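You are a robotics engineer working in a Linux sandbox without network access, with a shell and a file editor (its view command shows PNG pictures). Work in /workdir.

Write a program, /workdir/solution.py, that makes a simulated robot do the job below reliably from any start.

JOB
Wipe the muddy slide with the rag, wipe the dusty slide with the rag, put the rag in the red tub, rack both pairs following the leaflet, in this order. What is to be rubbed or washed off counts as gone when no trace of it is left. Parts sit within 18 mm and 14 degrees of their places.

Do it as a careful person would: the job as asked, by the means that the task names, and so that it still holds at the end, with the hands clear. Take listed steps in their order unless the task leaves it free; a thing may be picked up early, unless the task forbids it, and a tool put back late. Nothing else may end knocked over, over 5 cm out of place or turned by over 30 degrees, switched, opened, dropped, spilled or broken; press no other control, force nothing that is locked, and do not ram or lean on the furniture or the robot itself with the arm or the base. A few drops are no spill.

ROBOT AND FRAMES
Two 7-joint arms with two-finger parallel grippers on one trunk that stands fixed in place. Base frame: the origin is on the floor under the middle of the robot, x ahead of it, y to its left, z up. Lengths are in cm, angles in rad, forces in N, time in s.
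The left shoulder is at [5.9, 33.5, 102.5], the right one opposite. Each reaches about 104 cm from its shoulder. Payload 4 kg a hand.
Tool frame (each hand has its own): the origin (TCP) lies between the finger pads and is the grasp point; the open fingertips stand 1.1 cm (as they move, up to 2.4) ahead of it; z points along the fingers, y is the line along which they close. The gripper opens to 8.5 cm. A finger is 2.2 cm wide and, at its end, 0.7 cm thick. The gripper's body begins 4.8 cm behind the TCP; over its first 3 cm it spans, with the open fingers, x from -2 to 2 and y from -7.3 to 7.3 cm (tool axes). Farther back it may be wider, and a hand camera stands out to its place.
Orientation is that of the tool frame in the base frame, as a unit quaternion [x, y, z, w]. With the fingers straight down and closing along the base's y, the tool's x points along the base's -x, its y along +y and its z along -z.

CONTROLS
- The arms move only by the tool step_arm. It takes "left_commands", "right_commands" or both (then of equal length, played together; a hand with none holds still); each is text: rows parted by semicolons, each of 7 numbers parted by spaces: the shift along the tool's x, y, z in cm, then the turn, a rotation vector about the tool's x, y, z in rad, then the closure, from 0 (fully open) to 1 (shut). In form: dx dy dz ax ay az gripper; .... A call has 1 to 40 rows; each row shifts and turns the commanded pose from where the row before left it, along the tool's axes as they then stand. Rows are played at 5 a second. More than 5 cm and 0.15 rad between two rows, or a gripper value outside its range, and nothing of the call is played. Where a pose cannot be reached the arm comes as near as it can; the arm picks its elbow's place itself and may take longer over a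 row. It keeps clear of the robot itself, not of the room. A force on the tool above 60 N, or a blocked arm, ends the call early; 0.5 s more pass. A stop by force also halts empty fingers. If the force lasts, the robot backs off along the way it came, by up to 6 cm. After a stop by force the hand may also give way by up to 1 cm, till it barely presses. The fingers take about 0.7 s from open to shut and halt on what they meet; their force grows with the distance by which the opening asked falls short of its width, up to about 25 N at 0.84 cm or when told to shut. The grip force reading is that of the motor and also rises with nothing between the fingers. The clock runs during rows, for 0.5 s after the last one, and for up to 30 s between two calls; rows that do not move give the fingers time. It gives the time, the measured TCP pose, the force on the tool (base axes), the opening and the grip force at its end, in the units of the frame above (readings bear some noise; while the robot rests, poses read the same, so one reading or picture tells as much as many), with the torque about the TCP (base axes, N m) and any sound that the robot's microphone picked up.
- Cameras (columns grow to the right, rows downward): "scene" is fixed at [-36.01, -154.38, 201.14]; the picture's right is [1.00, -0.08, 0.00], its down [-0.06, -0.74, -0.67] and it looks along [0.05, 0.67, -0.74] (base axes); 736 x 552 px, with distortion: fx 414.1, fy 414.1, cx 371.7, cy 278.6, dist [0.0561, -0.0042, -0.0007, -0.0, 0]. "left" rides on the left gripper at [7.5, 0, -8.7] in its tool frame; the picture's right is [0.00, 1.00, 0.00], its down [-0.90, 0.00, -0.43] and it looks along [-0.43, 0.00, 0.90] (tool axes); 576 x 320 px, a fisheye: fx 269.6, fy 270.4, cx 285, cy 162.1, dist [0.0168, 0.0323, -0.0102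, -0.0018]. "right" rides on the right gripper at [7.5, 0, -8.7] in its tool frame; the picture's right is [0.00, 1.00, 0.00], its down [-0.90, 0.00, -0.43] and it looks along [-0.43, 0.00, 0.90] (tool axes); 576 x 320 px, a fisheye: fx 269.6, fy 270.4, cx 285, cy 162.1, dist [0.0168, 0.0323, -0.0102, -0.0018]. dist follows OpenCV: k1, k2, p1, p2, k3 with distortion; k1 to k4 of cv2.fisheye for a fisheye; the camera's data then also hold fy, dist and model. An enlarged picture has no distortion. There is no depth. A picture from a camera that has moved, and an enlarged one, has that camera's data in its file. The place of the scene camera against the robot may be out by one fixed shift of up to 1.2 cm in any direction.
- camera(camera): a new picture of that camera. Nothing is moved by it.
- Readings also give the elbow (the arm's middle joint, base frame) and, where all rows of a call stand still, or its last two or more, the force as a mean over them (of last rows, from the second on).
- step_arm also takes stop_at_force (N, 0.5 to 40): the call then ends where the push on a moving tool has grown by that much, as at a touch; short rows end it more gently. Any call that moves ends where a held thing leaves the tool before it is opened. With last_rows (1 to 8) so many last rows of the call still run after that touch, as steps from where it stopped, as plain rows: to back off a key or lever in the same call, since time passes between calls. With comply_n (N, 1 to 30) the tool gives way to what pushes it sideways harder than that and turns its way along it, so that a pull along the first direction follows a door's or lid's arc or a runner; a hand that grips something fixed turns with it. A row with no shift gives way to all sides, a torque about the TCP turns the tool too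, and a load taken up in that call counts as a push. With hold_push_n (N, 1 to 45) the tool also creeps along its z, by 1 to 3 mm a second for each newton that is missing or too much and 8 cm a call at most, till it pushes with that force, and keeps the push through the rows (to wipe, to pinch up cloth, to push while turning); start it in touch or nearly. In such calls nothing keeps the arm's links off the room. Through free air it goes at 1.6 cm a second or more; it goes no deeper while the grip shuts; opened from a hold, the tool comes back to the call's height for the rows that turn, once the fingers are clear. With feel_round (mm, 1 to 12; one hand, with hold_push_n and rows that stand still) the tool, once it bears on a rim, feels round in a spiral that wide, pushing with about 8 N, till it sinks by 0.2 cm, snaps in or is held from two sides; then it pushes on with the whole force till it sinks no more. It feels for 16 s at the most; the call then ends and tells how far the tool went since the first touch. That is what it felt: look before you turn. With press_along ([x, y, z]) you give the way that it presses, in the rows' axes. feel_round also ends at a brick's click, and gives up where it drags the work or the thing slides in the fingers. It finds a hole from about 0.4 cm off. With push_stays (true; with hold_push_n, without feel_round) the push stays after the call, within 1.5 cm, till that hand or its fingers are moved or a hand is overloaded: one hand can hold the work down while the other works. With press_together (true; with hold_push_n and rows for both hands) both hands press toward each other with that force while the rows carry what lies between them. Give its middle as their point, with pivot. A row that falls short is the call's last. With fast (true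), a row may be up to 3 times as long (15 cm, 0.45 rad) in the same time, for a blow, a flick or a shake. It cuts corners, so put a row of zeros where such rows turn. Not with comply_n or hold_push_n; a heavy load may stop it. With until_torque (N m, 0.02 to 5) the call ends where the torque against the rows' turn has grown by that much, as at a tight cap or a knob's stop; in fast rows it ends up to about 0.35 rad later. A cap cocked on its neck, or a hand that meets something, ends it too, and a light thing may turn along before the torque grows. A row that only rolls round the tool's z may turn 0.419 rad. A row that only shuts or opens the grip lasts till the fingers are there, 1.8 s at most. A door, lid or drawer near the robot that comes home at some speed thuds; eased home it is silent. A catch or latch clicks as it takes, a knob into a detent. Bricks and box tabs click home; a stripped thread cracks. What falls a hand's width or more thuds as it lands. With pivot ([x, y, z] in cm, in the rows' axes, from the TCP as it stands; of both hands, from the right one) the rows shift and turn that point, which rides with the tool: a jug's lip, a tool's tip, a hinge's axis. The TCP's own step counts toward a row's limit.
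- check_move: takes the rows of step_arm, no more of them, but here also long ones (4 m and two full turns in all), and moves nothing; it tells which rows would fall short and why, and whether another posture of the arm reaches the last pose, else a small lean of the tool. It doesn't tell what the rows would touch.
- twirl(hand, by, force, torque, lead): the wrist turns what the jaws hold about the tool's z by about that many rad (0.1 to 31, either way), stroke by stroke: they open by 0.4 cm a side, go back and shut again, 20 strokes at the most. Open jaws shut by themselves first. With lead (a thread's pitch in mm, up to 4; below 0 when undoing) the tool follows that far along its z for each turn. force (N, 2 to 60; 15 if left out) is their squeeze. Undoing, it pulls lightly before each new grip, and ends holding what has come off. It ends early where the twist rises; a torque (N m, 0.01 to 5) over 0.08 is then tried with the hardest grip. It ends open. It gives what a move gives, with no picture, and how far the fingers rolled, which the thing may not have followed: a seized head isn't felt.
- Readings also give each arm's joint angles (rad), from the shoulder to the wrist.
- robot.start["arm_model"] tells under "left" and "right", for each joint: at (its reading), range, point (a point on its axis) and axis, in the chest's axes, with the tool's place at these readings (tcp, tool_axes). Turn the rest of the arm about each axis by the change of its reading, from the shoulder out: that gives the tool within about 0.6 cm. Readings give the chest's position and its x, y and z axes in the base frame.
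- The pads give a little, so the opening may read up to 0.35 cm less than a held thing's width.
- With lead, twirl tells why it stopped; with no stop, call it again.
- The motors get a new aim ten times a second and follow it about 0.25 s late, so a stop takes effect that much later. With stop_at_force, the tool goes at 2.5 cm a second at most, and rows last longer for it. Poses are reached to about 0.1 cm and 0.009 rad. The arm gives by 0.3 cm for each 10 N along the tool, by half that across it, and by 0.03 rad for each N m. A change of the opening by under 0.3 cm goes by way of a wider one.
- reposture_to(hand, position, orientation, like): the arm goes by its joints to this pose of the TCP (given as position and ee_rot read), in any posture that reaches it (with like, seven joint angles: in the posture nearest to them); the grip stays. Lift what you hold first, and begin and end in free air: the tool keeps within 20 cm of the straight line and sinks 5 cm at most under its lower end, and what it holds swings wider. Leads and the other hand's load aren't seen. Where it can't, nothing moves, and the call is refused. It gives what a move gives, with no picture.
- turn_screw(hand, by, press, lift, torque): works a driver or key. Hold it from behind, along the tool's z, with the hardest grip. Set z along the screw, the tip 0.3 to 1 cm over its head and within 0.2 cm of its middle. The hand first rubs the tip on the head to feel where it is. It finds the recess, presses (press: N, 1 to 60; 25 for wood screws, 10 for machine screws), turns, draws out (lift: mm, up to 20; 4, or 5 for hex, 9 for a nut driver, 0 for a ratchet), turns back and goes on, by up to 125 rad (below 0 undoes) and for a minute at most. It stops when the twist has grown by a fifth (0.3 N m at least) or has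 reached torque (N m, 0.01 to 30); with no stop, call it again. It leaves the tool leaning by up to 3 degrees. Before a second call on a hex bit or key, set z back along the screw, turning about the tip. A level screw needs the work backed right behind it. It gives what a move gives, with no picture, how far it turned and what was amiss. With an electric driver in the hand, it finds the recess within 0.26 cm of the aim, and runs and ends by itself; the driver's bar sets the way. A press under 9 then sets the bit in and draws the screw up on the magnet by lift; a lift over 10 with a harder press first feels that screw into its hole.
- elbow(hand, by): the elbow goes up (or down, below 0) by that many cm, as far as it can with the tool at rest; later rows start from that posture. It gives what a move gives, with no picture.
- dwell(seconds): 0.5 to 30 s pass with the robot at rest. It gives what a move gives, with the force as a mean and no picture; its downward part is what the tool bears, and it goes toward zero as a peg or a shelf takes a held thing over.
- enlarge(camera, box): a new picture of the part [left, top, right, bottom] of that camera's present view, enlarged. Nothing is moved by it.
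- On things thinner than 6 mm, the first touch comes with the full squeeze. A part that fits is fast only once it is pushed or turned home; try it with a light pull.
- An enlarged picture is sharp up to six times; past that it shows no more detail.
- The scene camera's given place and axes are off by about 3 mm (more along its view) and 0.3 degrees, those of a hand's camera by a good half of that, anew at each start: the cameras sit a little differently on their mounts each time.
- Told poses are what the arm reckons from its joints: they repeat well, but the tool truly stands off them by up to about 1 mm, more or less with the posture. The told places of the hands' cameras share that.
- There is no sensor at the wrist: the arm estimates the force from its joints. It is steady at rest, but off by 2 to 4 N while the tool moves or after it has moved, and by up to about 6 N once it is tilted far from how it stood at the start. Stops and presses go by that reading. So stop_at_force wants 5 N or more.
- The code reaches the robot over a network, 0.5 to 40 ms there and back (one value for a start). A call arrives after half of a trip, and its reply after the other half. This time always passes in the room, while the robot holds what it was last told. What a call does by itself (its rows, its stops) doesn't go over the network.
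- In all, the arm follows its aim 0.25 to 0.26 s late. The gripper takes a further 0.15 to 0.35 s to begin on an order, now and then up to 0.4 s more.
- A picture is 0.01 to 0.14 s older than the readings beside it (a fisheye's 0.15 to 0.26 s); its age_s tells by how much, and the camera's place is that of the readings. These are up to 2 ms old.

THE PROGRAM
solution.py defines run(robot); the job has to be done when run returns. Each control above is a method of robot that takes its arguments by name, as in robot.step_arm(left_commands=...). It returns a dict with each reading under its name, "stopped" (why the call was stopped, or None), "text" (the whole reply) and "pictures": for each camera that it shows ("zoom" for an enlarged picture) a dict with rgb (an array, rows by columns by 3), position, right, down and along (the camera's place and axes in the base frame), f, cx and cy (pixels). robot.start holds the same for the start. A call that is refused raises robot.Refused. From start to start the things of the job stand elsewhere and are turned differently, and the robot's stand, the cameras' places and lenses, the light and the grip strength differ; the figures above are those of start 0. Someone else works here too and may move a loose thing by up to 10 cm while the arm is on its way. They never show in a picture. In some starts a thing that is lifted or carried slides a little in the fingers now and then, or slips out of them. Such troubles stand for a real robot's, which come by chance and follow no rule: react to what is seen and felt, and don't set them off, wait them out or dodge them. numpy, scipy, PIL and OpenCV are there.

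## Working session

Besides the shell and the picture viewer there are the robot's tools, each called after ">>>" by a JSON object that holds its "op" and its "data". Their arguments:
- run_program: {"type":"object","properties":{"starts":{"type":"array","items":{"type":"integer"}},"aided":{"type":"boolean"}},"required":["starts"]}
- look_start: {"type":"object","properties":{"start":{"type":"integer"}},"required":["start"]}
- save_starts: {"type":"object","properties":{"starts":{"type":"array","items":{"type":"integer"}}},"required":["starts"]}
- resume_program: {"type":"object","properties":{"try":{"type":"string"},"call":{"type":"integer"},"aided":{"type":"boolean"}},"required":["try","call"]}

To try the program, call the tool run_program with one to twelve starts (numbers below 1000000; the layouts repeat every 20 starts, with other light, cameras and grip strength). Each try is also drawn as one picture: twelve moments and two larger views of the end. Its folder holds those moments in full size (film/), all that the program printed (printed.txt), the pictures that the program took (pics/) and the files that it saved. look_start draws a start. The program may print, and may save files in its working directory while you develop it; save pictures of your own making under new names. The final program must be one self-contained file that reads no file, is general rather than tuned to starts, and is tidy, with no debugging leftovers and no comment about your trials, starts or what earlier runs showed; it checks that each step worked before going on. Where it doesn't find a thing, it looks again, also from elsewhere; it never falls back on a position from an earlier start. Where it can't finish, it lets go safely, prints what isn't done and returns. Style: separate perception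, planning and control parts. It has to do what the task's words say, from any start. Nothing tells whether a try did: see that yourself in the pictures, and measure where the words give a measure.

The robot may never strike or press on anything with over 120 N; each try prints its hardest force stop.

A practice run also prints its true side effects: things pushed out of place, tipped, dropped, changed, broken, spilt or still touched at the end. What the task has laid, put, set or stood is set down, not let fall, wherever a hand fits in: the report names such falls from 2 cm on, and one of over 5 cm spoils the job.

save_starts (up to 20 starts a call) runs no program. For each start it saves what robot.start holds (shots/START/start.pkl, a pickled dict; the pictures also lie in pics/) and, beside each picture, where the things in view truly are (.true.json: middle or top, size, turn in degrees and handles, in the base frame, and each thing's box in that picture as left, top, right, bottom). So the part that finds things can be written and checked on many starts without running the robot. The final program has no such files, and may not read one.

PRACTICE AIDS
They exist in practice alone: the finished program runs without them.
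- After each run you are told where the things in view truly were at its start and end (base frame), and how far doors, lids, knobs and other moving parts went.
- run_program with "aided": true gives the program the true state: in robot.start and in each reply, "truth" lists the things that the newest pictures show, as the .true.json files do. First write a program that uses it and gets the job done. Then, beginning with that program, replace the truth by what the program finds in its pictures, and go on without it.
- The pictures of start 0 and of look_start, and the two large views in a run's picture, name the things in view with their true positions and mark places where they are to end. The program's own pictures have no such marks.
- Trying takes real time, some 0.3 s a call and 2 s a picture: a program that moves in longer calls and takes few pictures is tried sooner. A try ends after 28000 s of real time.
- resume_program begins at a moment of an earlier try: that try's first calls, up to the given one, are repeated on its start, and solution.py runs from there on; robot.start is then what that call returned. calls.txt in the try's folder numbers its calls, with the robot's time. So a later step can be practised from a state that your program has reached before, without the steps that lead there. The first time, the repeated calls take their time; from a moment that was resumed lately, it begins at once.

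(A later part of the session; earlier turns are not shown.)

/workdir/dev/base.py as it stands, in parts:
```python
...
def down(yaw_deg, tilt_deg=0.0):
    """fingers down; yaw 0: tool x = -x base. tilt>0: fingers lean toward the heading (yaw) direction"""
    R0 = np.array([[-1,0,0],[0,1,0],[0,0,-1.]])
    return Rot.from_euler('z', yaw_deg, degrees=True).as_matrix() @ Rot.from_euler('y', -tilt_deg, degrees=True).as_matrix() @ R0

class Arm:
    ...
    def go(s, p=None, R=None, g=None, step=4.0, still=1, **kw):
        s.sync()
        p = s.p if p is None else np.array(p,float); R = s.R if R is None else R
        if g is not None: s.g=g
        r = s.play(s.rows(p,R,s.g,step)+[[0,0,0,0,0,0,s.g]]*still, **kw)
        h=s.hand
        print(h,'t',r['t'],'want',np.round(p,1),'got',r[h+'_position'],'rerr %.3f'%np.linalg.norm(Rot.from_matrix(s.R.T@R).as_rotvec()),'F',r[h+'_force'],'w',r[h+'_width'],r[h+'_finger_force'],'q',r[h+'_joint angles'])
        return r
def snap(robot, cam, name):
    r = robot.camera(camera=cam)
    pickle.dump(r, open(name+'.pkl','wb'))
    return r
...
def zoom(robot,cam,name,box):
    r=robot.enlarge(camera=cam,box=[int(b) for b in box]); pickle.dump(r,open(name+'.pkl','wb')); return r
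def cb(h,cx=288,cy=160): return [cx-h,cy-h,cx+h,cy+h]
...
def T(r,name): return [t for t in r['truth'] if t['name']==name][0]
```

View /workdir/pics/v.png

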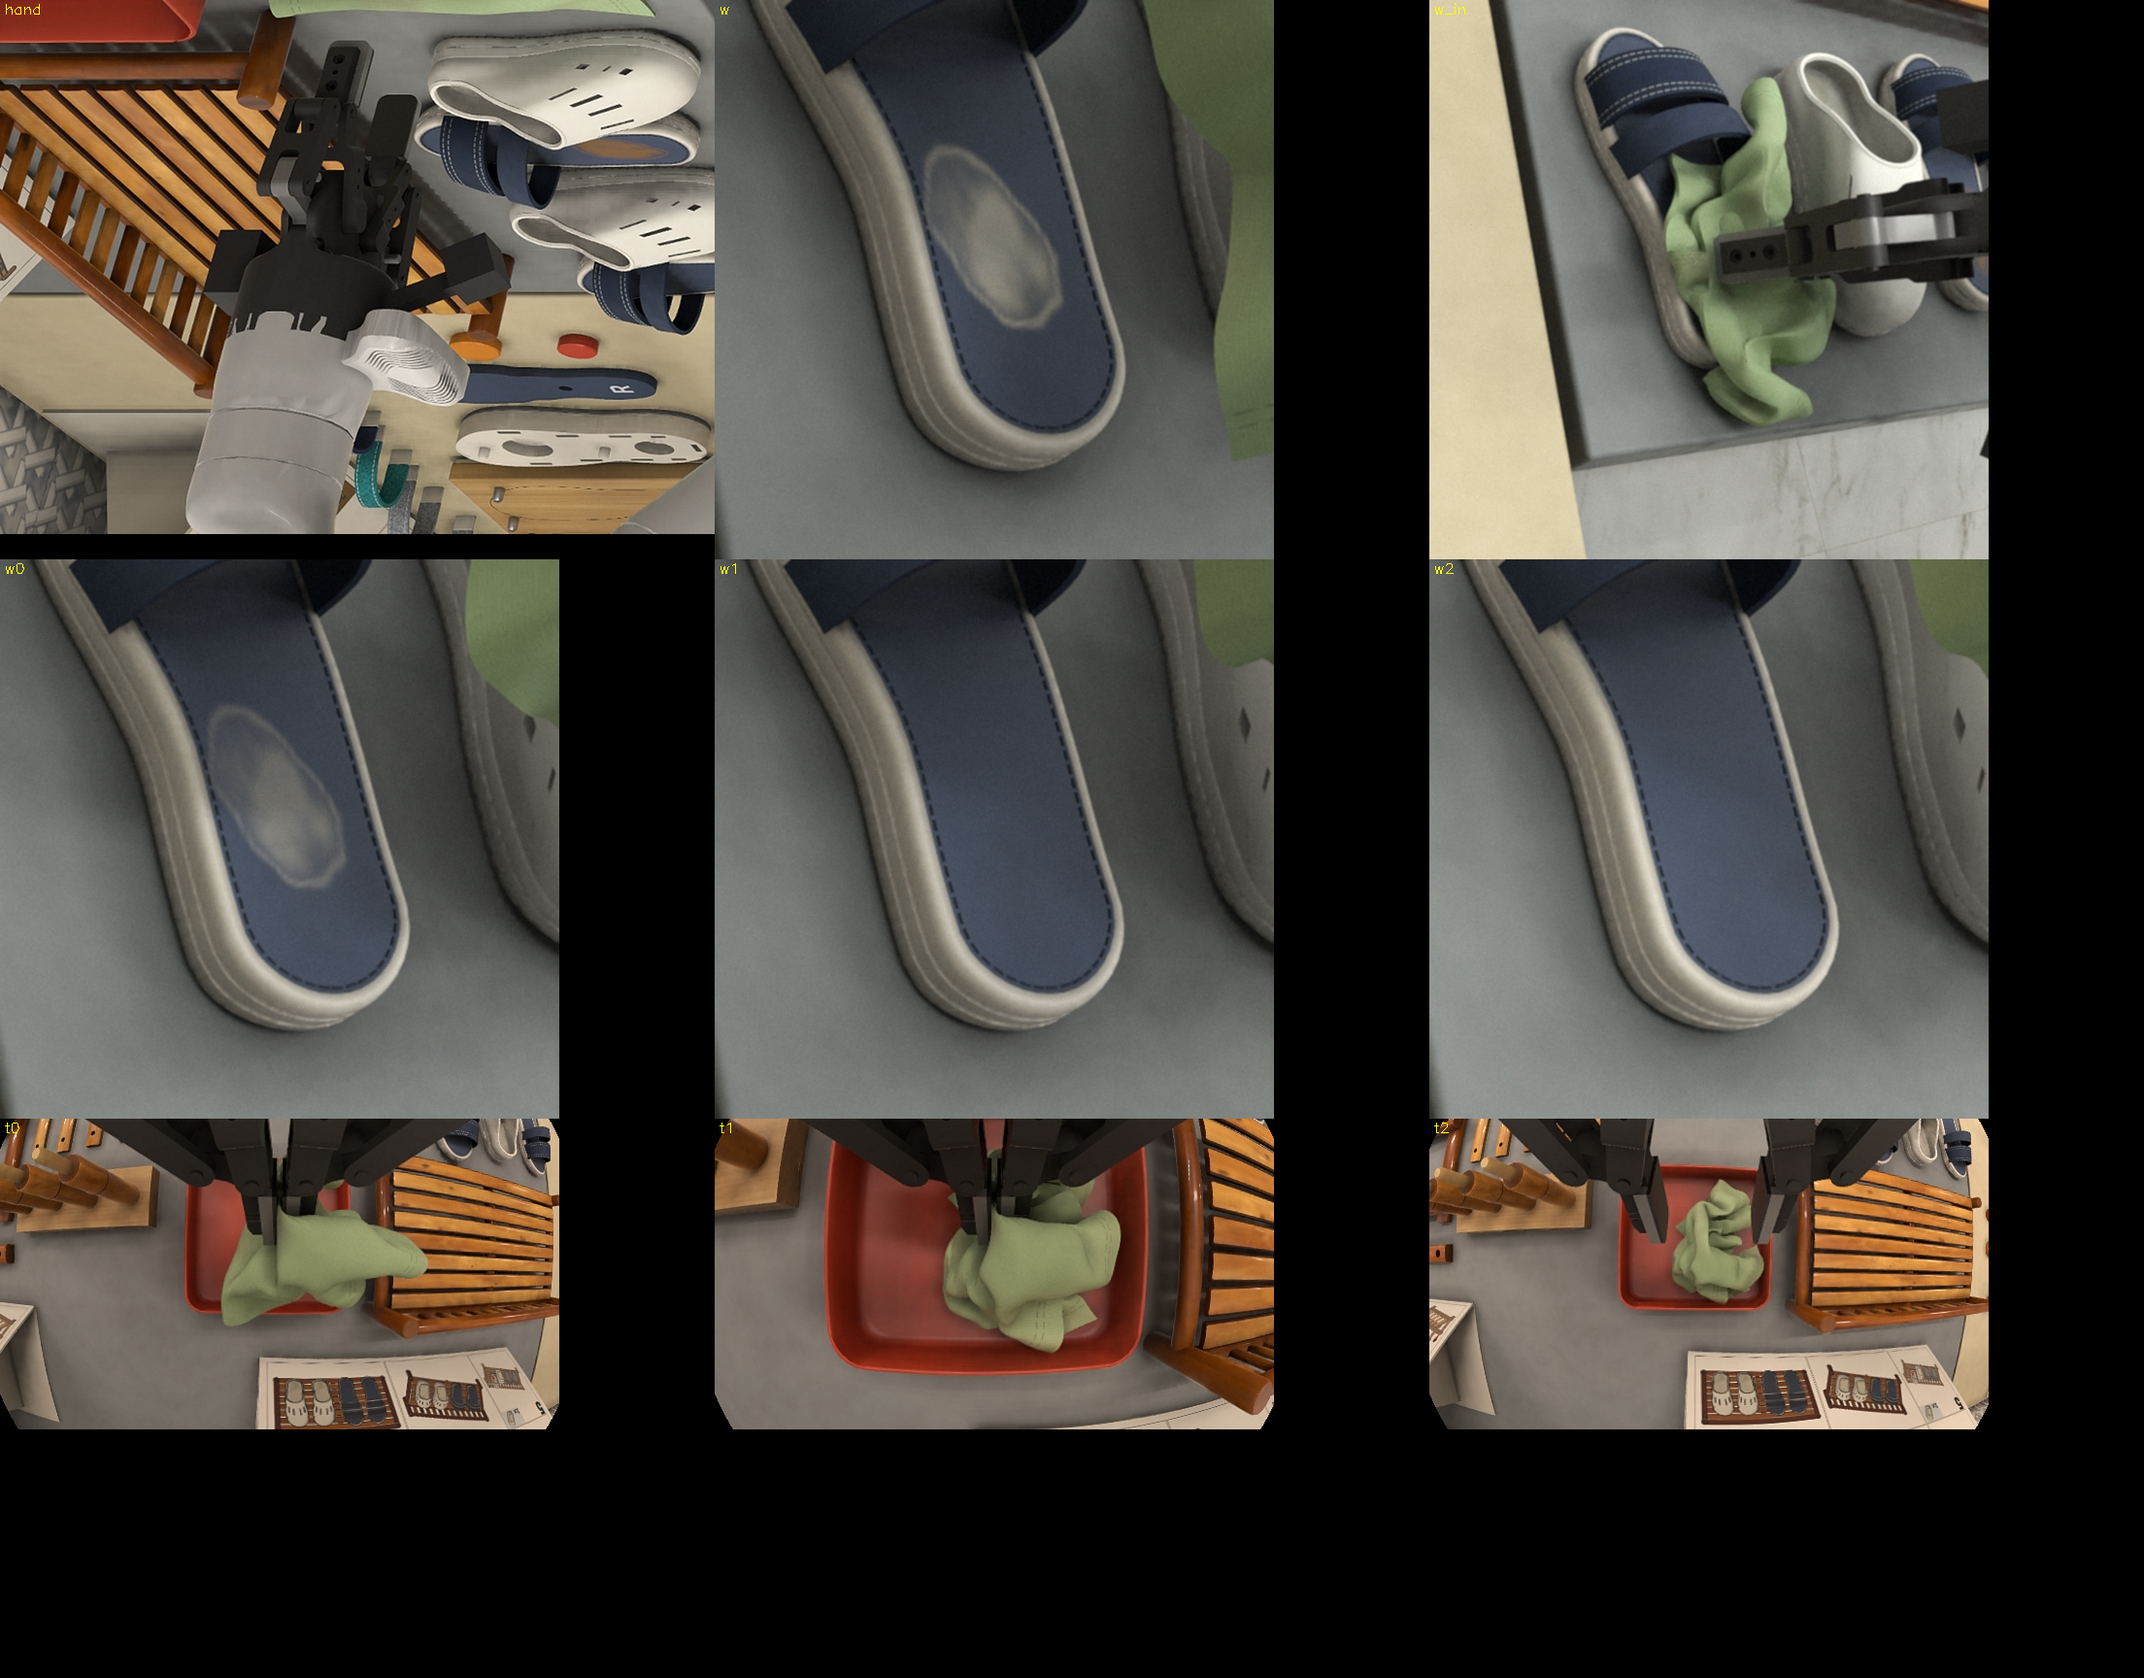

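```bash
cd /workdir; cat > dev/geo.py <<'E'
import pickle,numpy as np,cv2
def load(p):
    return list(pickle.load(open('/workdir/runs/'+p+'.pkl','rb'))['pictures'].values())[-1]
def proj(c,P):
    d=np.asarray(P,float)-c['position']; x,y,z=d@c['right'],d@c['down'],d@c['along']
    return np.stack([c['cx']+c['f']*x/z,c['cy']+c['f']*y/z],-1)
def world(pose,P):
    P=np.asarray(P,float); a=np.radians(pose[2]); R=np.array([[np.cos(a),-np.sin(a),0],[np.sin(a),np.cos(a),0],[0,0,1]])
    return P@R.T+[pose[0],pose[1],74]
def ortho(c,pose,z,S=45,L=9.5,W=4.5):
    X,Y=np.meshgrid(np.arange(-L,L,1/S),-np.arange(-W,W,1/S))
    Z=z(X) if callable(z) else X*0+z
    uv=proj(c,world(pose,np.stack([X,Y,Z],-1))).astype(np.float32)
    o=cv2.remap(c['rgb'],uv[...,0],uv[...,1],cv2.INTER_CUBIC); g=o.copy()
    for x in range(-int(L),int(L)+1): cv2.line(g,(int((x+L)*S),0),(int((x+L)*S),9999),(0,255,255),1); cv2.putText(o,str(x),(int((x+L)*S)+2,12),0,.45,(255,255,0))
    for y in range(-int(W),int(W)+1): cv2.line(g,(0,int((W-y)*S)),(9999,int((W-y)*S)),(0,255,255),1); cv2.putText(o,str(y),(2,int((W-y)*S)),0,.45,(255,255,0))
    return cv2.addWeighted(o,.75,g,.25,0)
def tri(obs,pose):
    A=np.zeros((3,3));b=np.zeros(3)
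    for c,(u,v) in obs:
        d=c['right']*(u-c['cx'])/c['f']+c['down']*(v-c['cy'])/c['f']+c['along']; d/=np.linalg.norm(d)
        M=np.eye(3)-np.outer(d,d);A+=M;b+=M@c['position']
    p=np.linalg.solve(A,b)-[pose[0],pose[1],74]; a=np.radians(pose[2])
    return np.round([np.cos(a)*p[0]+np.sin(a)*p[1],-np.sin(a)*p[0]+np.cos(a)*p[1],p[2]],2)
E
cat > dev/t1.py <<'E'
from geo import *
MU=(45.4,0.1,-2); RC=(41.6,-9.2,-178)
a=ortho(load('004_start5/muddy_top'),MU,2.0); b=ortho(load('004_start5/rclog_top'),RC,2.0)
c=ortho(load('006_start5/n0'),MU,2.0); d=ortho(load('006_start5/m0'),RC,2.0)
cv2.imwrite('/workdir/pics/v.png',np.vstack([np.hstack([a,b]),np.hstack([c,d])])[...,::-1])
top,back,side=[load('004_start5/rclog_'+n) for n in('top','back','side')]
f=lambda u,v:(575-u,575-v)
for n,t,bk in [('slot a back',(244,320),(206,231)),('slot a front',(245,366),(203,291)),('slot b back',(277,338),(255,243)),('slot b front',(279,386),(256,306)),('slot c back',(325,336),(330,242)),('slot c front',(331,383),(345,303)),('slot d back',(351,316),(373,230)),('slot d front',(357,363),(389,287)),('rim front',(292,281),(277,182)),('rim heel',(296,87),(282,141))]:
    print(n,tri([(top,f(*t)),(back,f(*bk))],RC))
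print('rim heel',tri([(top,f(296,87)),(side,f(408,266))],RC),'rim front',tri([(top,f(292,281)),(side,f(258,243))],RC))
mt,mb=load('004_start5/muddy_top'),load('004_start5/muddy_back')
print('heel bed',tri([(mt,f(283,475)),(mb,f(280,444))],MU),'toe bed',tri([(mt,f(307,86)),(mb,f(297,190))],MU),'toe',tri([(mt,f(307,86)),(side,f(433,198))],MU),'strap',tri([(mt,f(290,260)),(mb,f(295,172))],MU))
rb=load('004_start5/rag_back'); rk=load('004_start5/rack')
print('post front',tri([(back,f(404,17)),(rb,f(129,78))],(66,3.5,0)))
l1=load('004_start5/leaf1b')
print('post back',tri([(l1,f(221,461)),(rk,f(454,416))],(66,3.5,0)))
print('slat corner',tri([(back,f(380,43)),(rb,f(108,100))],(66,3.5,0)))
E
cd dev; python t1.py
```

```text
slot a back [ 1.58 -2.27  4.77]
slot a front [ 3.43 -2.3   4.17]
slot b back [ 2.32 -1.    4.83]
slot b front [ 4.26 -0.99  4.29]
slot c back [2.31 0.88 4.81]
slot c front [4.22 1.08 4.29]
slot d back [1.58 1.99 4.72]
slot d front [3.48 2.19 4.21]
rim front [ 0.12 -0.37  5.43]
rim heel [-7.78 -0.02  3.27]
rim heel [-7.74  0.15  3.66] rim front [ 0.27 -0.29  6.04]
heel bed [-8.24  0.13  2.03] toe bed [8.3  0.08 1.98] toe [ 8.17 -0.22  2.17] strap [0.78 0.16 5.7 ]
post front [ -8.55 -17.67   5.97]
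post back [  8.6  -17.72  10.24]
slat corner [ -9.31 -16.55   5.03]
```

View /workdir/pics/v.png

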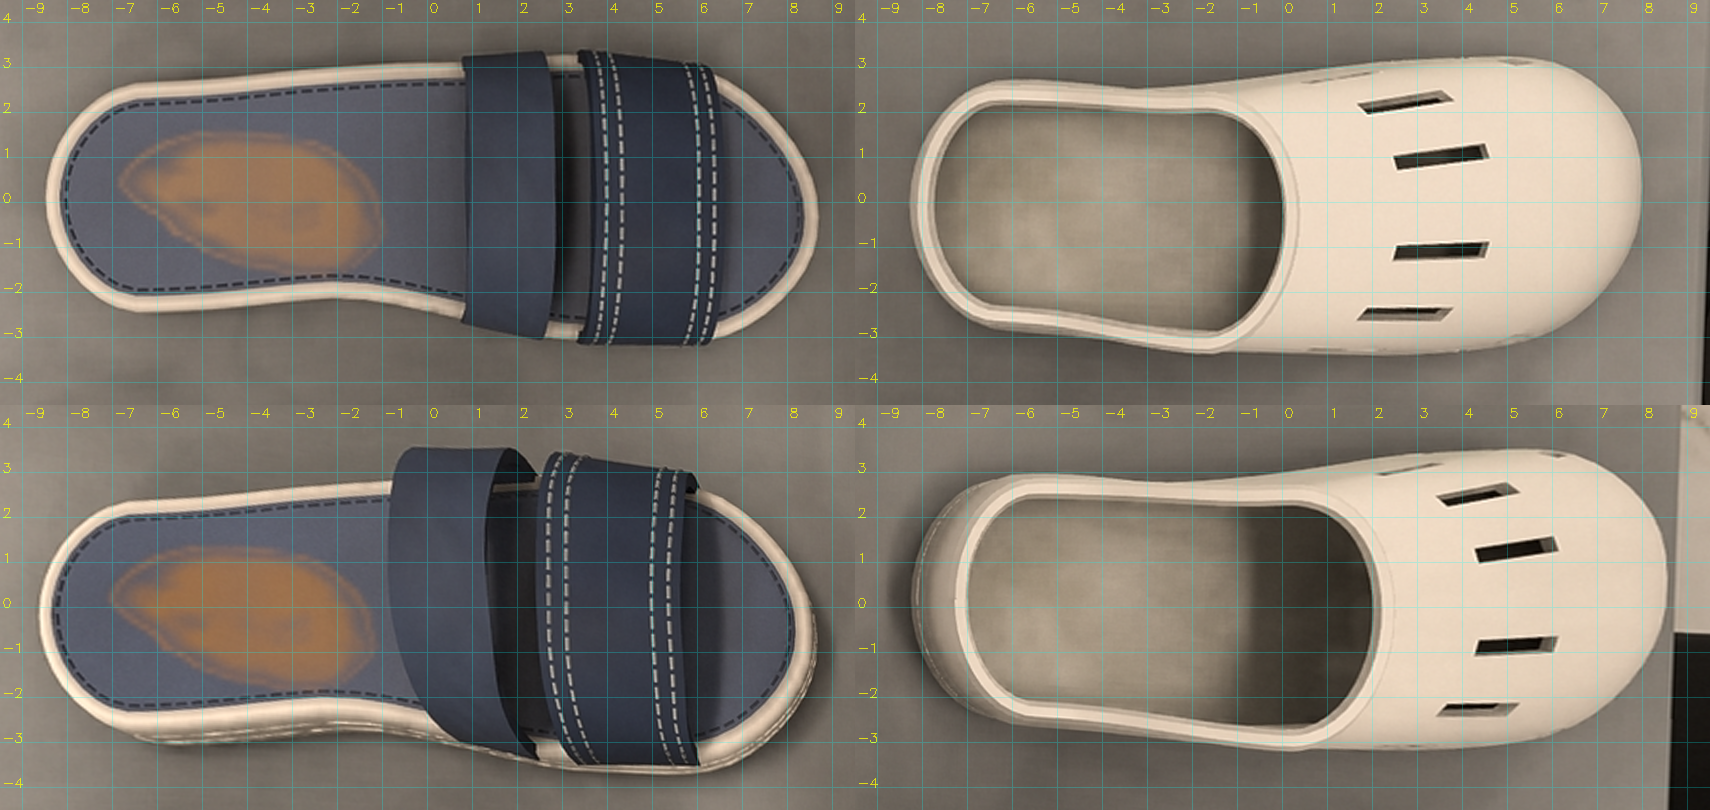

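```bash
cd /workdir; cat > dev/t2.py <<'E'
from geo import *
import glob,os,json
for p in sorted(glob.glob('/workdir/runs/00[46]*/*.pkl')):
    c=load(p[14:-4])
    if 'dist' in c: continue
    P=np.array([[x,y,74] for x in (34,38,55) for y in(-34.5,-13.4,-4.5,5,15.3,25.5)]); uv=proj(c,P).astype(int)
    ok=(uv>5).all(1)&(uv<545).all(1)
    if ok.sum()>2:
        m=np.median(cv2.blur(c['rgb'],(5,5))[uv[ok,1],uv[ok,0]],0); print(p[14:],m,np.round(np.log(m[[0,2]]/m[1]),2),round(c['rgb'].mean()))
E
(cd dev; python t2.py)
cat dev/base.py > solution.py; cat >> solution.py <<'E'
def lean(yaw,tilt,toward):
    ax=np.array([np.sin(np.radians(toward)),-np.cos(np.radians(toward)),0])
    return Rot.from_rotvec(ax*np.radians(tilt)).as_matrix()@down(yaw)
def run(robot):
    st={'r':robot.start}
    L=Arm(robot,'left',st); R=Arm(robot,'right',st)
    tub=np.array(T(robot.start,'tub')['top'])
    for h,s in(('left',1),('right',-1)):
        try:
            r=robot.reposture_to(hand=h,position=[45,s*36,110],orientation=list(Rot.from_matrix(lean(180,15,0)).as_quat()),like=[0,0.2,0,1.6,0,1.1,0]); st['r']=r
            print(r['t'],r[h+'_joint angles'])
        except robot.Refused as e: print('refused',e)
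    x,y=tub[0]-.5,tub[1]+30.5
    R.go([x-22,y-20,104],lean(180,25,0)); snap(robot,'right','r0')
    R.go([x-24,y-8,99],lean(180,25,0)); zoom(robot,'right','r1',cb(130))
    R.go([45,-45,108])
    L.go([x-24,y+14,99],lean(180,25,0)); zoom(robot,'left','l1',cb(130))
    L.go([x-10,y+3,104],lean(180,38,0)); zoom(robot,'left','l2',[108,0,468,260])
E
```

```text
004_start5/dusty_side.pkl [137.5 141.  138. ] [-0.03 -0.02] 138
004_start5/lclog_top.pkl [116. 108. 100.] [ 0.07 -0.08] 89
004_start5/muddy_back.pkl [115.5 107.   97. ] [ 0.08 -0.1 ] 91
004_start5/muddy_top.pkl [127.5 119.  109.5] [ 0.07 -0.08] 123
004_start5/rag_back.pkl [140. 129. 118.] [ 0.08 -0.09] 127
004_start5/rag_top.pkl [134. 125. 115.] [ 0.07 -0.08] 136
004_start5/rclog_back.pkl [101.   93.5  85.5] [ 0.08 -0.09] 104
004_start5/rclog_side.pkl [132. 121. 111.] [ 0.09 -0.09] 122
004_start5/rclog_top.pkl [137. 128. 118.] [ 0.07 -0.08] 116
006_start5/hand.pkl [139.5 141.5 130. ] [-0.01 -0.08] 104
006_start5/m0.pkl [112.  104.5  95. ] [ 0.07 -0.1 ] 120
006_start5/m1.pkl [150.5 140.  128.5] [ 0.07 -0.09] 131
006_start5/m2.pkl [138.  128.5 118. ] [ 0.07 -0.09] 119
006_start5/m3.pkl [113. 105.  96.] [ 0.07 -0.09] 106
006_start5/n0.pkl [134.  125.  114.5] [ 0.07 -0.09] 124
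006_start5/n1.pkl [131. 121. 111.] [ 0.08 -0.09] 115
006_start5/n2.pkl [124. 115. 106.] [ 0.08 -0.08] 106
006_start5/n3.pkl [122. 113. 104.] [ 0.08 -0.08] 103
006_start5/w.pkl [108.5 111.5 108.5] [-0.03 -0.03] 83
006_start5/w0.pkl [120.5 123.5 121.5] [-0.02 -0.02] 92
006_start5/w1.pkl [116.5 119.5 116.5] [-0.03 -0.03] 86
006_start5/w2.pkl [130.5 135.  131.5] [-0.03 -0.03] 99
006_start5/w_in.pkl [113.  115.5 112.5] [-0.02 -0.03] 127
```

>>> {"op": "run_program", "data": {"starts": [0,4,7,12,15,19], "aided": true}}

```text
start 0: the program ran to its end; ended at 26 s after 11 calls; force stops 0; side effects: none; picture: runs/007_start0/film.png
truly, at the start (base frame, cm): rag middle [60.2, -28.6, 74.6], its own corners [[49.7, -19.5, 74.1], [50.0, -37.3, 74.1], [70.9, -33.2, 74.1], [70.1, -23.1, 74.1]], 74% lying open; muddy slide middle [59.0, -3.8, 76.8], turned -6.0 degrees; dusty slide middle [59.2, 19.9, 76.8], turned -86.0 degrees; tub top [81.5, -32.0, 74.4], turned -90.0 degrees; left small clog middle [59.9, 5.9, 76.6], turned 177.0 degrees; right small clog middle [60.5, -15.4, 76.6], turned -174.0 degrees; heel cushion middle [72.0, 31.3, 74.4], turned 90.0 degrees; ball cushion middle [79.5, 31.3, 74.4], turned 90.0 degrees; right footbed middle [77.5, 38.8, 74.4], turned 0.0 degrees
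truly, at the end (base frame, cm): rag middle [60.2, -28.6, 74.6], its own corners [[49.7, -19.5, 74.1], [50.0, -37.3, 74.1], [70.9, -33.2, 74.1], [70.1, -23.1, 74.1]], 74% lying open; muddy slide middle [59.0, -3.8, 76.8], turned -6.0 degrees; dusty slide middle [59.2, 19.9, 76.8], turned -86.0 degrees; tub top [81.5, -32.0, 74.4], turned -90.0 degrees; left small clog middle [59.9, 5.9, 76.6], turned 177.0 degrees; right small clog middle [60.5, -15.4, 76.6], turned -174.0 degrees; bamboo sandal stand middle [81.0, -1.5, 79.0], turned -90.0 degrees; bamboo slat middle [60.7, -44.9, 74.4], turned -90.0 degrees; bamboo slat middle [60.7, -50.2, 74.4], turned -90.0 degrees; bamboo slat middle [60.8, -55.5, 74.4], turned -90.0 degrees; leaflet middle [103.3, -7.7, 87.3], turned -93.0 degrees; bamboo slat middle [60.9, -60.8, 74.4], turned -90.0 degrees; bamboo post middle [77.0, -47.6, 82.9], turned -90.0 degrees; bamboo post middle [77.0, -53.2, 82.9], turned -90.0 degrees; heel cushion middle [72.0, 31.3, 74.4], turned 90.0 degrees; bamboo slat middle [61.0, -66.1, 74.4], turned -90.0 degrees
7.9 [-0.323, 0.007, -0.225, 1.712, -0.024, 1.162, 0.106]
15.4 [-0.187, 0.005, -0.089, 1.712, -0.026, 1.166, 0.105]
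right t 17.4 want [ 59.  -21.5 104. ] got [59.02, -21.4, 104.02] rerr 0.006 F [-1.0, -1.6, -1.2] w 8.51 0.1 q [0.138, 0.295, -0.187, 1.63, 0.25, 0.81, -0.44]
right t 19.0 want [57.  -9.5 99. ] got [56.86, -9.55, 98.98] rerr 0.005 F [-0.8, -1.9, -2.1] w 8.51 0.1 q [0.457, 0.408, -0.138, 1.634, 0.422, 0.773, -0.827]
right t 21.8 want [ 45. -45. 108.] got [45.18, -45.18, 108.05] rerr 0.004 F [0.0, -2.1, -1.5] w 8.51 0.0 q [-0.281, -0.04, 0.152, 1.881, -0.22, 0.913, 0.539]
left t 24.3 want [57.  12.5 99. ] got [57.08, 12.51, 99.02] rerr 0.004 F [0.4, -1.0, 1.1] w 8.51 0.1 q [0.274, 0.393, -0.304, 1.676, 0.49, 0.759, -0.838]
left t 26.1 want [ 71.    1.5 104. ] got [71.04, 1.53, 103.93] rerr 0.009 F [-0.5, -0.5, 1.0] w 8.51 0.0 q [0.506, 0.66, -0.183, 1.162, 0.654, 0.866, -0.937]

start 4: the program ran to its end; ended at 26 s after 11 calls; force stops 0; side effects: none; picture: runs/007_start4/film.png
truly, at the start (base frame, cm): rag middle [45.2, -23.6, 74.6], its own corners [[34.7, -14.5, 74.1], [35.0, -32.3, 74.1], [55.9, -28.2, 74.1], [55.1, -18.1, 74.1]], 74% lying open; muddy slide middle [42.7, 1.6, 76.8], turned 2.0 degrees; dusty slide middle [42.0, 21.6, 76.8], turned -1.0 degrees; tub top [66.5, -27.0, 74.4], turned -90.0 degrees; left small clog middle [42.7, 12.3, 76.6], turned 178.0 degrees; right small clog middle [44.1, -8.6, 76.6], turned -175.0 degrees; red tub middle [66.5, -27.0, 76.0], turned -90.0 degrees; bamboo sandal stand middle [66.0, 3.5, 79.0], turned -90.0 degrees; bamboo slat middle [45.6, -39.9, 74.4], turned -90.0 degrees; bamboo post middle [62.0, -42.6, 82.9], turned -90.0 degrees; heel cushion middle [57.0, 36.3, 74.4], turned 90.0 degrees
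truly, at the end (base frame, cm): rag middle [45.2, -23.6, 74.6], its own corners [[34.7, -14.5, 74.1], [35.0, -32.3, 74.1], [55.9, -28.2, 74.1], [55.1, -18.1, 74.1]], 74% lying open; muddy slide middle [42.7, 1.6, 76.8], turned 2.0 degrees; dusty slide middle [42.0, 21.6, 76.8], turned -1.0 degrees; tub top [66.5, -27.0, 74.4], turned -90.0 degrees; left small clog middle [42.7, 12.3, 76.6], turned 178.0 degrees; right small clog middle [44.1, -8.6, 76.6], turned -175.0 degrees; bamboo sandal stand middle [66.0, 3.5, 79.0], turned -90.0 degrees; bamboo post middle [62.0, -42.6, 82.9], turned -90.0 degrees; bamboo post middle [62.0, -48.2, 82.9], turned -90.0 degrees; bamboo post middle [62.0, -53.8, 82.9], turned -90.0 degrees; bamboo slat middle [45.7, -45.2, 74.4], turned -90.0 degrees; bamboo slat middle [45.6, -39.9, 74.4], turned -90.0 degrees; bamboo slat middle [45.8, -50.5, 74.4], turned -90.0 degrees; bamboo post middle [62.0, -59.4, 82.9], turned -90.0 degrees; bamboo slat middle [45.9, -55.8, 74.4], turned -90.0 degrees; bamboo slat middle [46.0, -61.1, 74.4], turned -90.0 degrees
7.4 [0.082, -0.003, 0.18, 1.724, -0.024, 1.161, 0.11]
14.9 [-0.232, 0.005, -0.136, 1.714, -0.021, 1.161, 0.101]
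right t 17.0 want [ 44.  -16.5 104. ] got [43.91, -16.49, 104.11] rerr 0.009 F [-0.6, 1.2, 0.9] w 8.52 0.2 q [0.103, 0.038, -0.487, 1.943, 0.34, 0.822, -0.78]
right t 18.6 want [42.  -4.5 99. ] got [41.96, -4.54, 98.93] rerr 0.006 F [-1.0, 0.4, 0.9] w 8.52 0.0 q [0.456, 0.281, -0.543, 1.873, 0.667, 0.876, -1.354]
right t 21.6 want [ 45. -45. 108.] got [44.91, -45.08, 108.19] rerr 0.003 F [1.1, 2.0, -1.2] w 8.52 0.1 q [-0.141, -0.051, 0.286, 1.885, -0.206, 0.918, 0.527]
left t 24.4 want [42.  17.5 99. ] got [42.08, 17.51, 99.03] rerr 0.005 F [-1.3, -1.1, 1.4] w 8.52 0.1 q [0.391, 0.044, -0.204, 2.117, 0.412, 0.653, -0.883]
left t 26.2 want [ 56.    6.5 104. ] got [56.02, 6.46, 104.01] rerr 0.004 F [-1.1, -0.6, -0.1] w 8.52 0.0 q [0.579, 0.318, -0.168, 1.721, 0.754, 0.728, -1.21]

start 7: the program ran to its end; ended at 26 s after 11 calls; force stops 0; side effects: none; picture: runs/007_start7/film.png
truly, at the start (base frame, cm): rag middle [55.2, -18.6, 74.6], its own corners [[44.7, -9.5, 74.1], [45.0, -27.3, 74.1], [65.9, -23.2, 74.1], [65.1, -13.1, 74.1]], 74% lying open; muddy slide middle [55.1, 5.6, 76.8], turned 4.0 degrees; dusty slide middle [55.9, 26.5, 76.8], turned -2.0 degrees; tub top [76.5, -22.0, 74.4], turned -90.0 degrees; left small clog middle [53.9, 14.8, 76.6], turned -178.0 degrees; right small clog middle [53.5, -5.4, 76.6], turned -180.0 degrees; heel cushion middle [67.0, 41.3, 74.4], turned 90.0 degrees; bamboo slat middle [55.6, -34.9, 74.4], turned -90.0 degrees; ball cushion middle [74.5, 41.3, 74.4], turned 90.0 degrees
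truly, at the end (base frame, cm): rag middle [55.2, -18.6, 74.6], its own corners [[44.7, -9.5, 74.1], [45.0, -27.3, 74.1], [65.9, -23.2, 74.1], [65.1, -13.1, 74.1]], 74% lying open; muddy slide middle [55.1, 5.6, 76.8], turned 4.0 degrees; dusty slide middle [55.9, 26.5, 76.8], turned -2.0 degrees; tub top [76.5, -22.0, 74.4], turned -90.0 degrees; left small clog middle [53.9, 14.8, 76.6], turned -178.0 degrees; right small clog middle [53.5, -5.4, 76.6], turned -180.0 degrees; bamboo sandal stand middle [76.0, 8.5, 79.0], turned -90.0 degrees; bamboo slat middle [55.8, -45.5, 74.4], turned -90.0 degrees; bamboo slat middle [55.7, -40.2, 74.4], turned -90.0 degrees; bamboo slat middle [55.9, -50.8, 74.4], turned -90.0 degrees; bamboo slat middle [55.6, -34.9, 74.4], turned -90.0 degrees; bamboo slat middle [56.0, -56.1, 74.4], turned -90.0 degrees; bamboo post middle [72.0, -43.2, 82.9], turned -90.0 degrees; bamboo post middle [72.0, -48.8, 82.9], turned -90.0 degrees; bamboo post middle [72.0, -37.6, 82.9], turned -90.0 degrees; leaflet middle [97.5, 5.2, 87.3], turned -91.0 degrees
8.1 [-0.405, 0.014, -0.305, 1.705, -0.024, 1.166, 0.108]
15.6 [-0.023, -0.002, 0.08, 1.723, -0.031, 1.162, 0.112]
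right t 17.8 want [ 54.  -11.5 104. ] got [53.96, -11.41, 103.97] rerr 0.004 F [-2.3, 1.2, -1.2] w 8.52 0.0 q [0.442, 0.284, -0.141, 1.641, 0.354, 0.874, -0.749]
right t 19.6 want [52.   0.5 99. ] got [52.08, 0.54, 98.98] rerr 0.008 F [-2.3, 0.3, -1.2] w 8.52 0.1 q [0.719, 0.463, -0.113, 1.546, 0.485, 0.885, -1.082]
right t 22.8 want [ 45. -45. 108.] got [45.15, -45.1, 107.95] rerr 0.003 F [-2.7, 0.5, -0.6] w 8.52 0.1 q [-0.073, -0.052, 0.346, 1.897, -0.197, 0.895, 0.51]
left t 24.5 want [52.  22.5 99. ] got [52.04, 22.52, 98.97] rerr 0.006 F [-0.5, -2.6, -1.1] w 8.52 0.0 q [-0.028, 0.216, -0.398, 1.93, 0.393, 0.63, -0.625]
left t 26.3 want [ 66.   11.5 104. ] got [65.97, 11.44, 104.08] rerr 0.004 F [-0.7, -2.5, -1.7] w 8.52 0.1 q [0.311, 0.442, -0.257, 1.545, 0.7, 0.679, -0.956]

start 12: the program ran to its end; ended at 27 s after 11 calls; force stops 0; side effects: none; picture: runs/007_start12/film.png
truly, at the start (base frame, cm): rag middle [55.2, -8.6, 74.6], its own corners [[44.7, 0.5, 74.1], [45.0, -17.3, 74.1], [65.9, -13.2, 74.1], [65.1, -3.1, 74.1]], 74% lying open; muddy slide middle [54.3, 16.0, 76.8], turned 3.0 degrees; dusty slide middle [49.0, 42.2, 76.8], turned -29.0 degrees; tub top [76.5, -12.0, 74.4], turned -90.0 degrees; left small clog middle [54.3, 25.5, 76.6], turned -178.0 degrees; right small clog middle [54.3, 6.5, 76.6], turned 178.0 degrees; heel cushion middle [67.0, 51.3, 74.4], turned 90.0 degrees; right footbed middle [72.6, 58.8, 74.4], turned 0.0 degrees; ball cushion middle [74.5, 51.3, 74.4], turned 90.0 degrees; bamboo slat middle [55.6, -24.9, 74.4], turned -90.0 degrees; right sandal sole middle [72.5, 68.2, 75.4], turned 0.0 degrees
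truly, at the end (base frame, cm): rag middle [55.2, -8.6, 74.6], its own corners [[44.7, 0.5, 74.1], [45.0, -17.3, 74.1], [65.9, -13.2, 74.1], [65.1, -3.1, 74.1]], 74% lying open; muddy slide middle [54.3, 16.0, 76.8], turned 3.0 degrees; dusty slide middle [49.0, 42.2, 76.8], turned -29.0 degrees; tub top [76.5, -12.0, 74.4], turned -90.0 degrees; left small clog middle [54.3, 25.5, 76.6], turned -178.0 degrees; right small clog middle [54.3, 6.5, 76.6], turned 178.0 degrees; bamboo sandal stand middle [76.0, 18.5, 79.0], turned -90.0 degrees; bamboo slat middle [56.0, -46.1, 74.4], turned -90.0 degrees; bamboo slat middle [55.9, -40.8, 74.4], turned -90.0 degrees; bamboo slat middle [55.8, -35.5, 74.4], turned -90.0 degrees; bamboo post middle [72.0, -44.4, 82.9], turned -90.0 degrees; bamboo post middle [72.0, -38.8, 82.9], turned -90.0 degrees; bamboo slat middle [55.7, -30.2, 74.4], turned -90.0 degrees; bamboo post middle [72.0, -33.2, 82.9], turned -90.0 degrees; top rail middle [49.7, -66.5, 75.5], turned -90.0 degrees; bamboo slat middle [55.6, -24.9, 74.4], turned -90.0 degrees
8.2 [-0.044, 0.003, 0.061, 1.716, -0.033, 1.168, 0.113]
15.4 [0.0, -0.002, 0.101, 1.721, -0.028, 1.161, 0.106]
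right t 18.2 want [ 54.   -1.5 104. ] got [53.84, -1.45, 103.92] rerr 0.004 F [0.8, -0.4, 1.0] w 8.52 0.1 q [0.635, 0.419, -0.148, 1.447, 0.426, 0.995, -0.939]
right t 19.9 want [52.  10.5 99. ] got [52.07, 10.48, 99.09] rerr 0.005 F [0.5, -0.3, 0.8] w 8.52 0.0 q [0.853, 0.632, -0.119, 1.244, 0.483, 1.052, -1.136]
right t 23.7 want [ 45. -45. 108.] got [44.66, -45.05, 107.92] rerr 0.002 F [0.2, -0.8, 1.4] w 8.52 0.2 q [-0.026, -0.059, 0.393, 1.899, -0.192, 0.908, 0.513]
left t 25.2 want [52.  32.5 99. ] got [52.02, 32.5, 99.01] rerr 0.007 F [-1.1, -0.6, 0.0] w 8.52 0.0 q [0.028, 0.154, 0.014, 1.99, 0.019, 0.559, -0.028]
left t 27.2 want [ 66.   21.5 104. ] got [65.98, 21.47, 104.01] rerr 0.002 F [0.2, -0.2, -1.4] w 8.52 0.0 q [0.347, 0.344, 0.105, 1.679, 0.262, 0.492, -0.454]

start 15: the program ran to its end; ended at 25 s after 11 calls; force stops 0; side effects: none; picture: runs/007_start15/film.png
truly, at the start (base frame, cm): rag middle [55.2, -23.6, 74.6], its own corners [[44.7, -14.5, 74.1], [45.0, -32.3, 74.1], [65.9, -28.2, 74.1], [65.1, -18.1, 74.1]], 74% lying open; muddy slide middle [52.9, 0.1, 76.8], turned -2.0 degrees; dusty slide middle [56.7, 27.7, 76.8], turned -74.0 degrees; tub top [76.5, -27.0, 74.4], turned -90.0 degrees; left small clog middle [55.9, 12.6, 76.6], turned -178.0 degrees; right small clog middle [51.6, -8.8, 76.6], turned -178.0 degrees; bamboo slat middle [55.7, -39.9, 74.4], turned -90.0 degrees
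truly, at the end (base frame, cm): rag middle [55.2, -23.6, 74.6], its own corners [[44.7, -14.5, 74.1], [45.0, -32.3, 74.1], [65.9, -28.2, 74.1], [65.1, -18.1, 74.1]], 74% lying open; muddy slide middle [52.9, 0.1, 76.8], turned -2.0 degrees; dusty slide middle [56.7, 27.7, 76.8], turned -74.0 degrees; tub top [76.5, -27.0, 74.4], turned -90.0 degrees; left small clog middle [55.9, 12.6, 76.6], turned -178.0 degrees; right small clog middle [51.6, -8.8, 76.6], turned -178.0 degrees; bamboo sandal stand middle [76.0, 3.5, 79.0], turned -90.0 degrees; bamboo slat middle [55.7, -45.2, 74.4], turned -90.0 degrees; bamboo slat middle [55.7, -39.9, 74.4], turned -90.0 degrees; bamboo slat middle [55.8, -50.5, 74.4], turned -90.0 degrees; bamboo slat middle [55.9, -55.8, 74.4], turned -90.0 degrees; bamboo post middle [72.0, -42.6, 82.9], turned -90.0 degrees; bamboo post middle [72.0, -48.2, 82.9], turned -90.0 degrees; leaflet middle [97.5, -0.4, 87.3], turned -90.0 degrees; bamboo post middle [72.0, -53.8, 82.9], turned -90.0 degrees; bamboo slat middle [56.0, -61.1, 74.4], turned -90.0 degrees
6.9 [0.037, -0.003, 0.131, 1.723, -0.021, 1.162, 0.099]
14.3 [-0.134, 0.002, -0.033, 1.717, -0.028, 1.161, 0.106]
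right t 16.4 want [ 54.  -16.5 104. ] got [53.96, -16.39, 103.98] rerr 0.004 F [2.2, -1.3, -2.8] w 8.52 0.0 q [0.267, 0.237, -0.218, 1.71, 0.33, 0.836, -0.648]
right t 18.2 want [52.  -4.5 99. ] got [51.97, -4.58, 99.02] rerr 0.002 F [-0.3, -1.7, -3.4] w 8.52 0.0 q [0.541, 0.393, -0.237, 1.667, 0.531, 0.827, -1.058]
right t 21.2 want [ 45. -45. 108.] got [44.97, -45.05, 108.07] rerr 0.003 F [3.2, -0.2, -3.9] w 8.52 0.1 q [-0.237, -0.049, 0.195, 1.89, -0.22, 0.909, 0.534]
left t 23.2 want [52.  17.5 99. ] got [51.93, 17.39, 99.13] rerr 0.008 F [-0.7, 1.2, -0.3] w 8.52 0.0 q [0.394, 0.229, -0.047, 1.885, 0.305, 0.651, -0.641]
left t 25.0 want [ 66.    6.5 104. ] got [66.06, 6.59, 104.06] rerr 0.006 F [-0.2, 1.1, 0.1] w 8.52 0.1 q [0.609, 0.478, 0.058, 1.466, 0.513, 0.679, -0.888]

start 19: the program ran to its end; ended at 26 s after 11 calls; force stops 0; side effects: none; picture: runs/007_start19/film.png
truly, at the start (base frame, cm): rag middle [50.2, -8.6, 74.6], its own corners [[39.7, 0.5, 74.1], [40.0, -17.3, 74.1], [60.9, -13.2, 74.1], [60.1, -3.1, 74.1]], 74% lying open; muddy slide middle [50.6, 15.6, 76.8], turned 1.0 degrees; dusty slide middle [48.0, 42.4, 76.8], turned -134.0 degrees; tub top [71.5, -12.0, 74.4], turned -90.0 degrees; left small clog middle [51.4, 24.5, 76.6], turned 179.0 degrees; right small clog middle [51.6, 5.5, 76.6], turned -179.0 degrees; heel cushion middle [62.0, 51.3, 74.4], turned 90.0 degrees; right footbed middle [67.6, 58.8, 74.4], turned 0.0 degrees; right sandal sole middle [67.5, 68.2, 75.4], turned 0.0 degrees; ball cushion middle [69.5, 51.3, 74.4], turned 90.0 degrees; heel cup middle [81.3, 52.8, 76.5], turned 0.0 degrees; toe strap middle [82.9, 62.0, 76.2], turned 0.0 degrees
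truly, at the end (base frame, cm): rag middle [50.2, -8.6, 74.6], its own corners [[39.7, 0.5, 74.1], [40.0, -17.3, 74.1], [60.9, -13.2, 74.1], [60.1, -3.1, 74.1]], 74% lying open; muddy slide middle [50.6, 15.6, 76.8], turned 1.0 degrees; dusty slide middle [48.0, 42.4, 76.8], turned -134.0 degrees; tub top [71.5, -12.0, 74.4], turned -90.0 degrees; left small clog middle [51.4, 24.5, 76.6], turned 179.0 degrees; right small clog middle [51.6, 5.5, 76.6], turned -179.0 degrees; bamboo sandal stand middle [71.0, 18.5, 79.0], turned -90.0 degrees; bamboo post middle [67.0, -44.4, 82.9], turned -90.0 degrees; bamboo slat middle [51.0, -46.1, 74.4], turned -90.0 degrees; bamboo slat middle [50.9, -40.8, 74.4], turned -90.0 degrees; bamboo post middle [67.0, -38.8, 82.9], turned -90.0 degrees; bamboo slat middle [50.8, -35.5, 74.4], turned -90.0 degrees; bamboo post middle [67.0, -33.2, 82.9], turned -90.0 degrees; bamboo slat middle [50.7, -30.2, 74.4], turned -90.0 degrees; bamboo post middle [67.0, -27.6, 82.9], turned -90.0 degrees; leaflet middle [93.1, 19.7, 87.3], turned -92.0 degrees
7.7 [-0.017, -0.003, 0.082, 1.723, -0.028, 1.159, 0.112]
14.9 [0.056, -0.005, 0.157, 1.726, -0.028, 1.155, 0.113]
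right t 17.6 want [ 49.   -1.5 104. ] got [49.06, -1.42, 104.05] rerr 0.005 F [0.0, 0.6, 3.0] w 8.51 0.1 q [0.682, 0.344, -0.175, 1.557, 0.456, 0.993, -1.047]
right t 19.1 want [47.  10.5 99. ] got [46.99, 10.51, 99.07] rerr 0.005 F [-0.8, -0.2, 1.7] w 8.51 0.1 q [0.906, 0.567, -0.154, 1.363, 0.529, 1.044, -1.264]
right t 22.8 want [ 45. -45. 108.] got [45.2, -45.08, 107.81] rerr 0.007 F [0.5, 1.5, 1.6] w 8.51 0.1 q [0.03, -0.051, 0.449, 1.895, -0.199, 0.901, 0.52]
left t 24.2 want [47.  32.5 99. ] got [47.01, 32.54, 98.97] rerr 0.004 F [-1.4, 0.2, 0.6] w 8.51 0.2 q [0.031, 0.044, 0.021, 2.115, 0.005, 0.552, -0.016]
left t 26.1 want [ 61.   21.5 104. ] got [61.01, 21.44, 104.03] rerr 0.008 F [-0.4, 0.3, -0.4] w 8.51 0.1 q [0.36, 0.241, 0.056, 1.827, 0.417, 0.468, -0.628]
```

```bash
cd /workdir; ls runs
```

```text
002_start5
003_start5
004_start5
005_start5
006_start5
007_start0
007_start12
007_start15
007_start19
007_start4
007_start7
```

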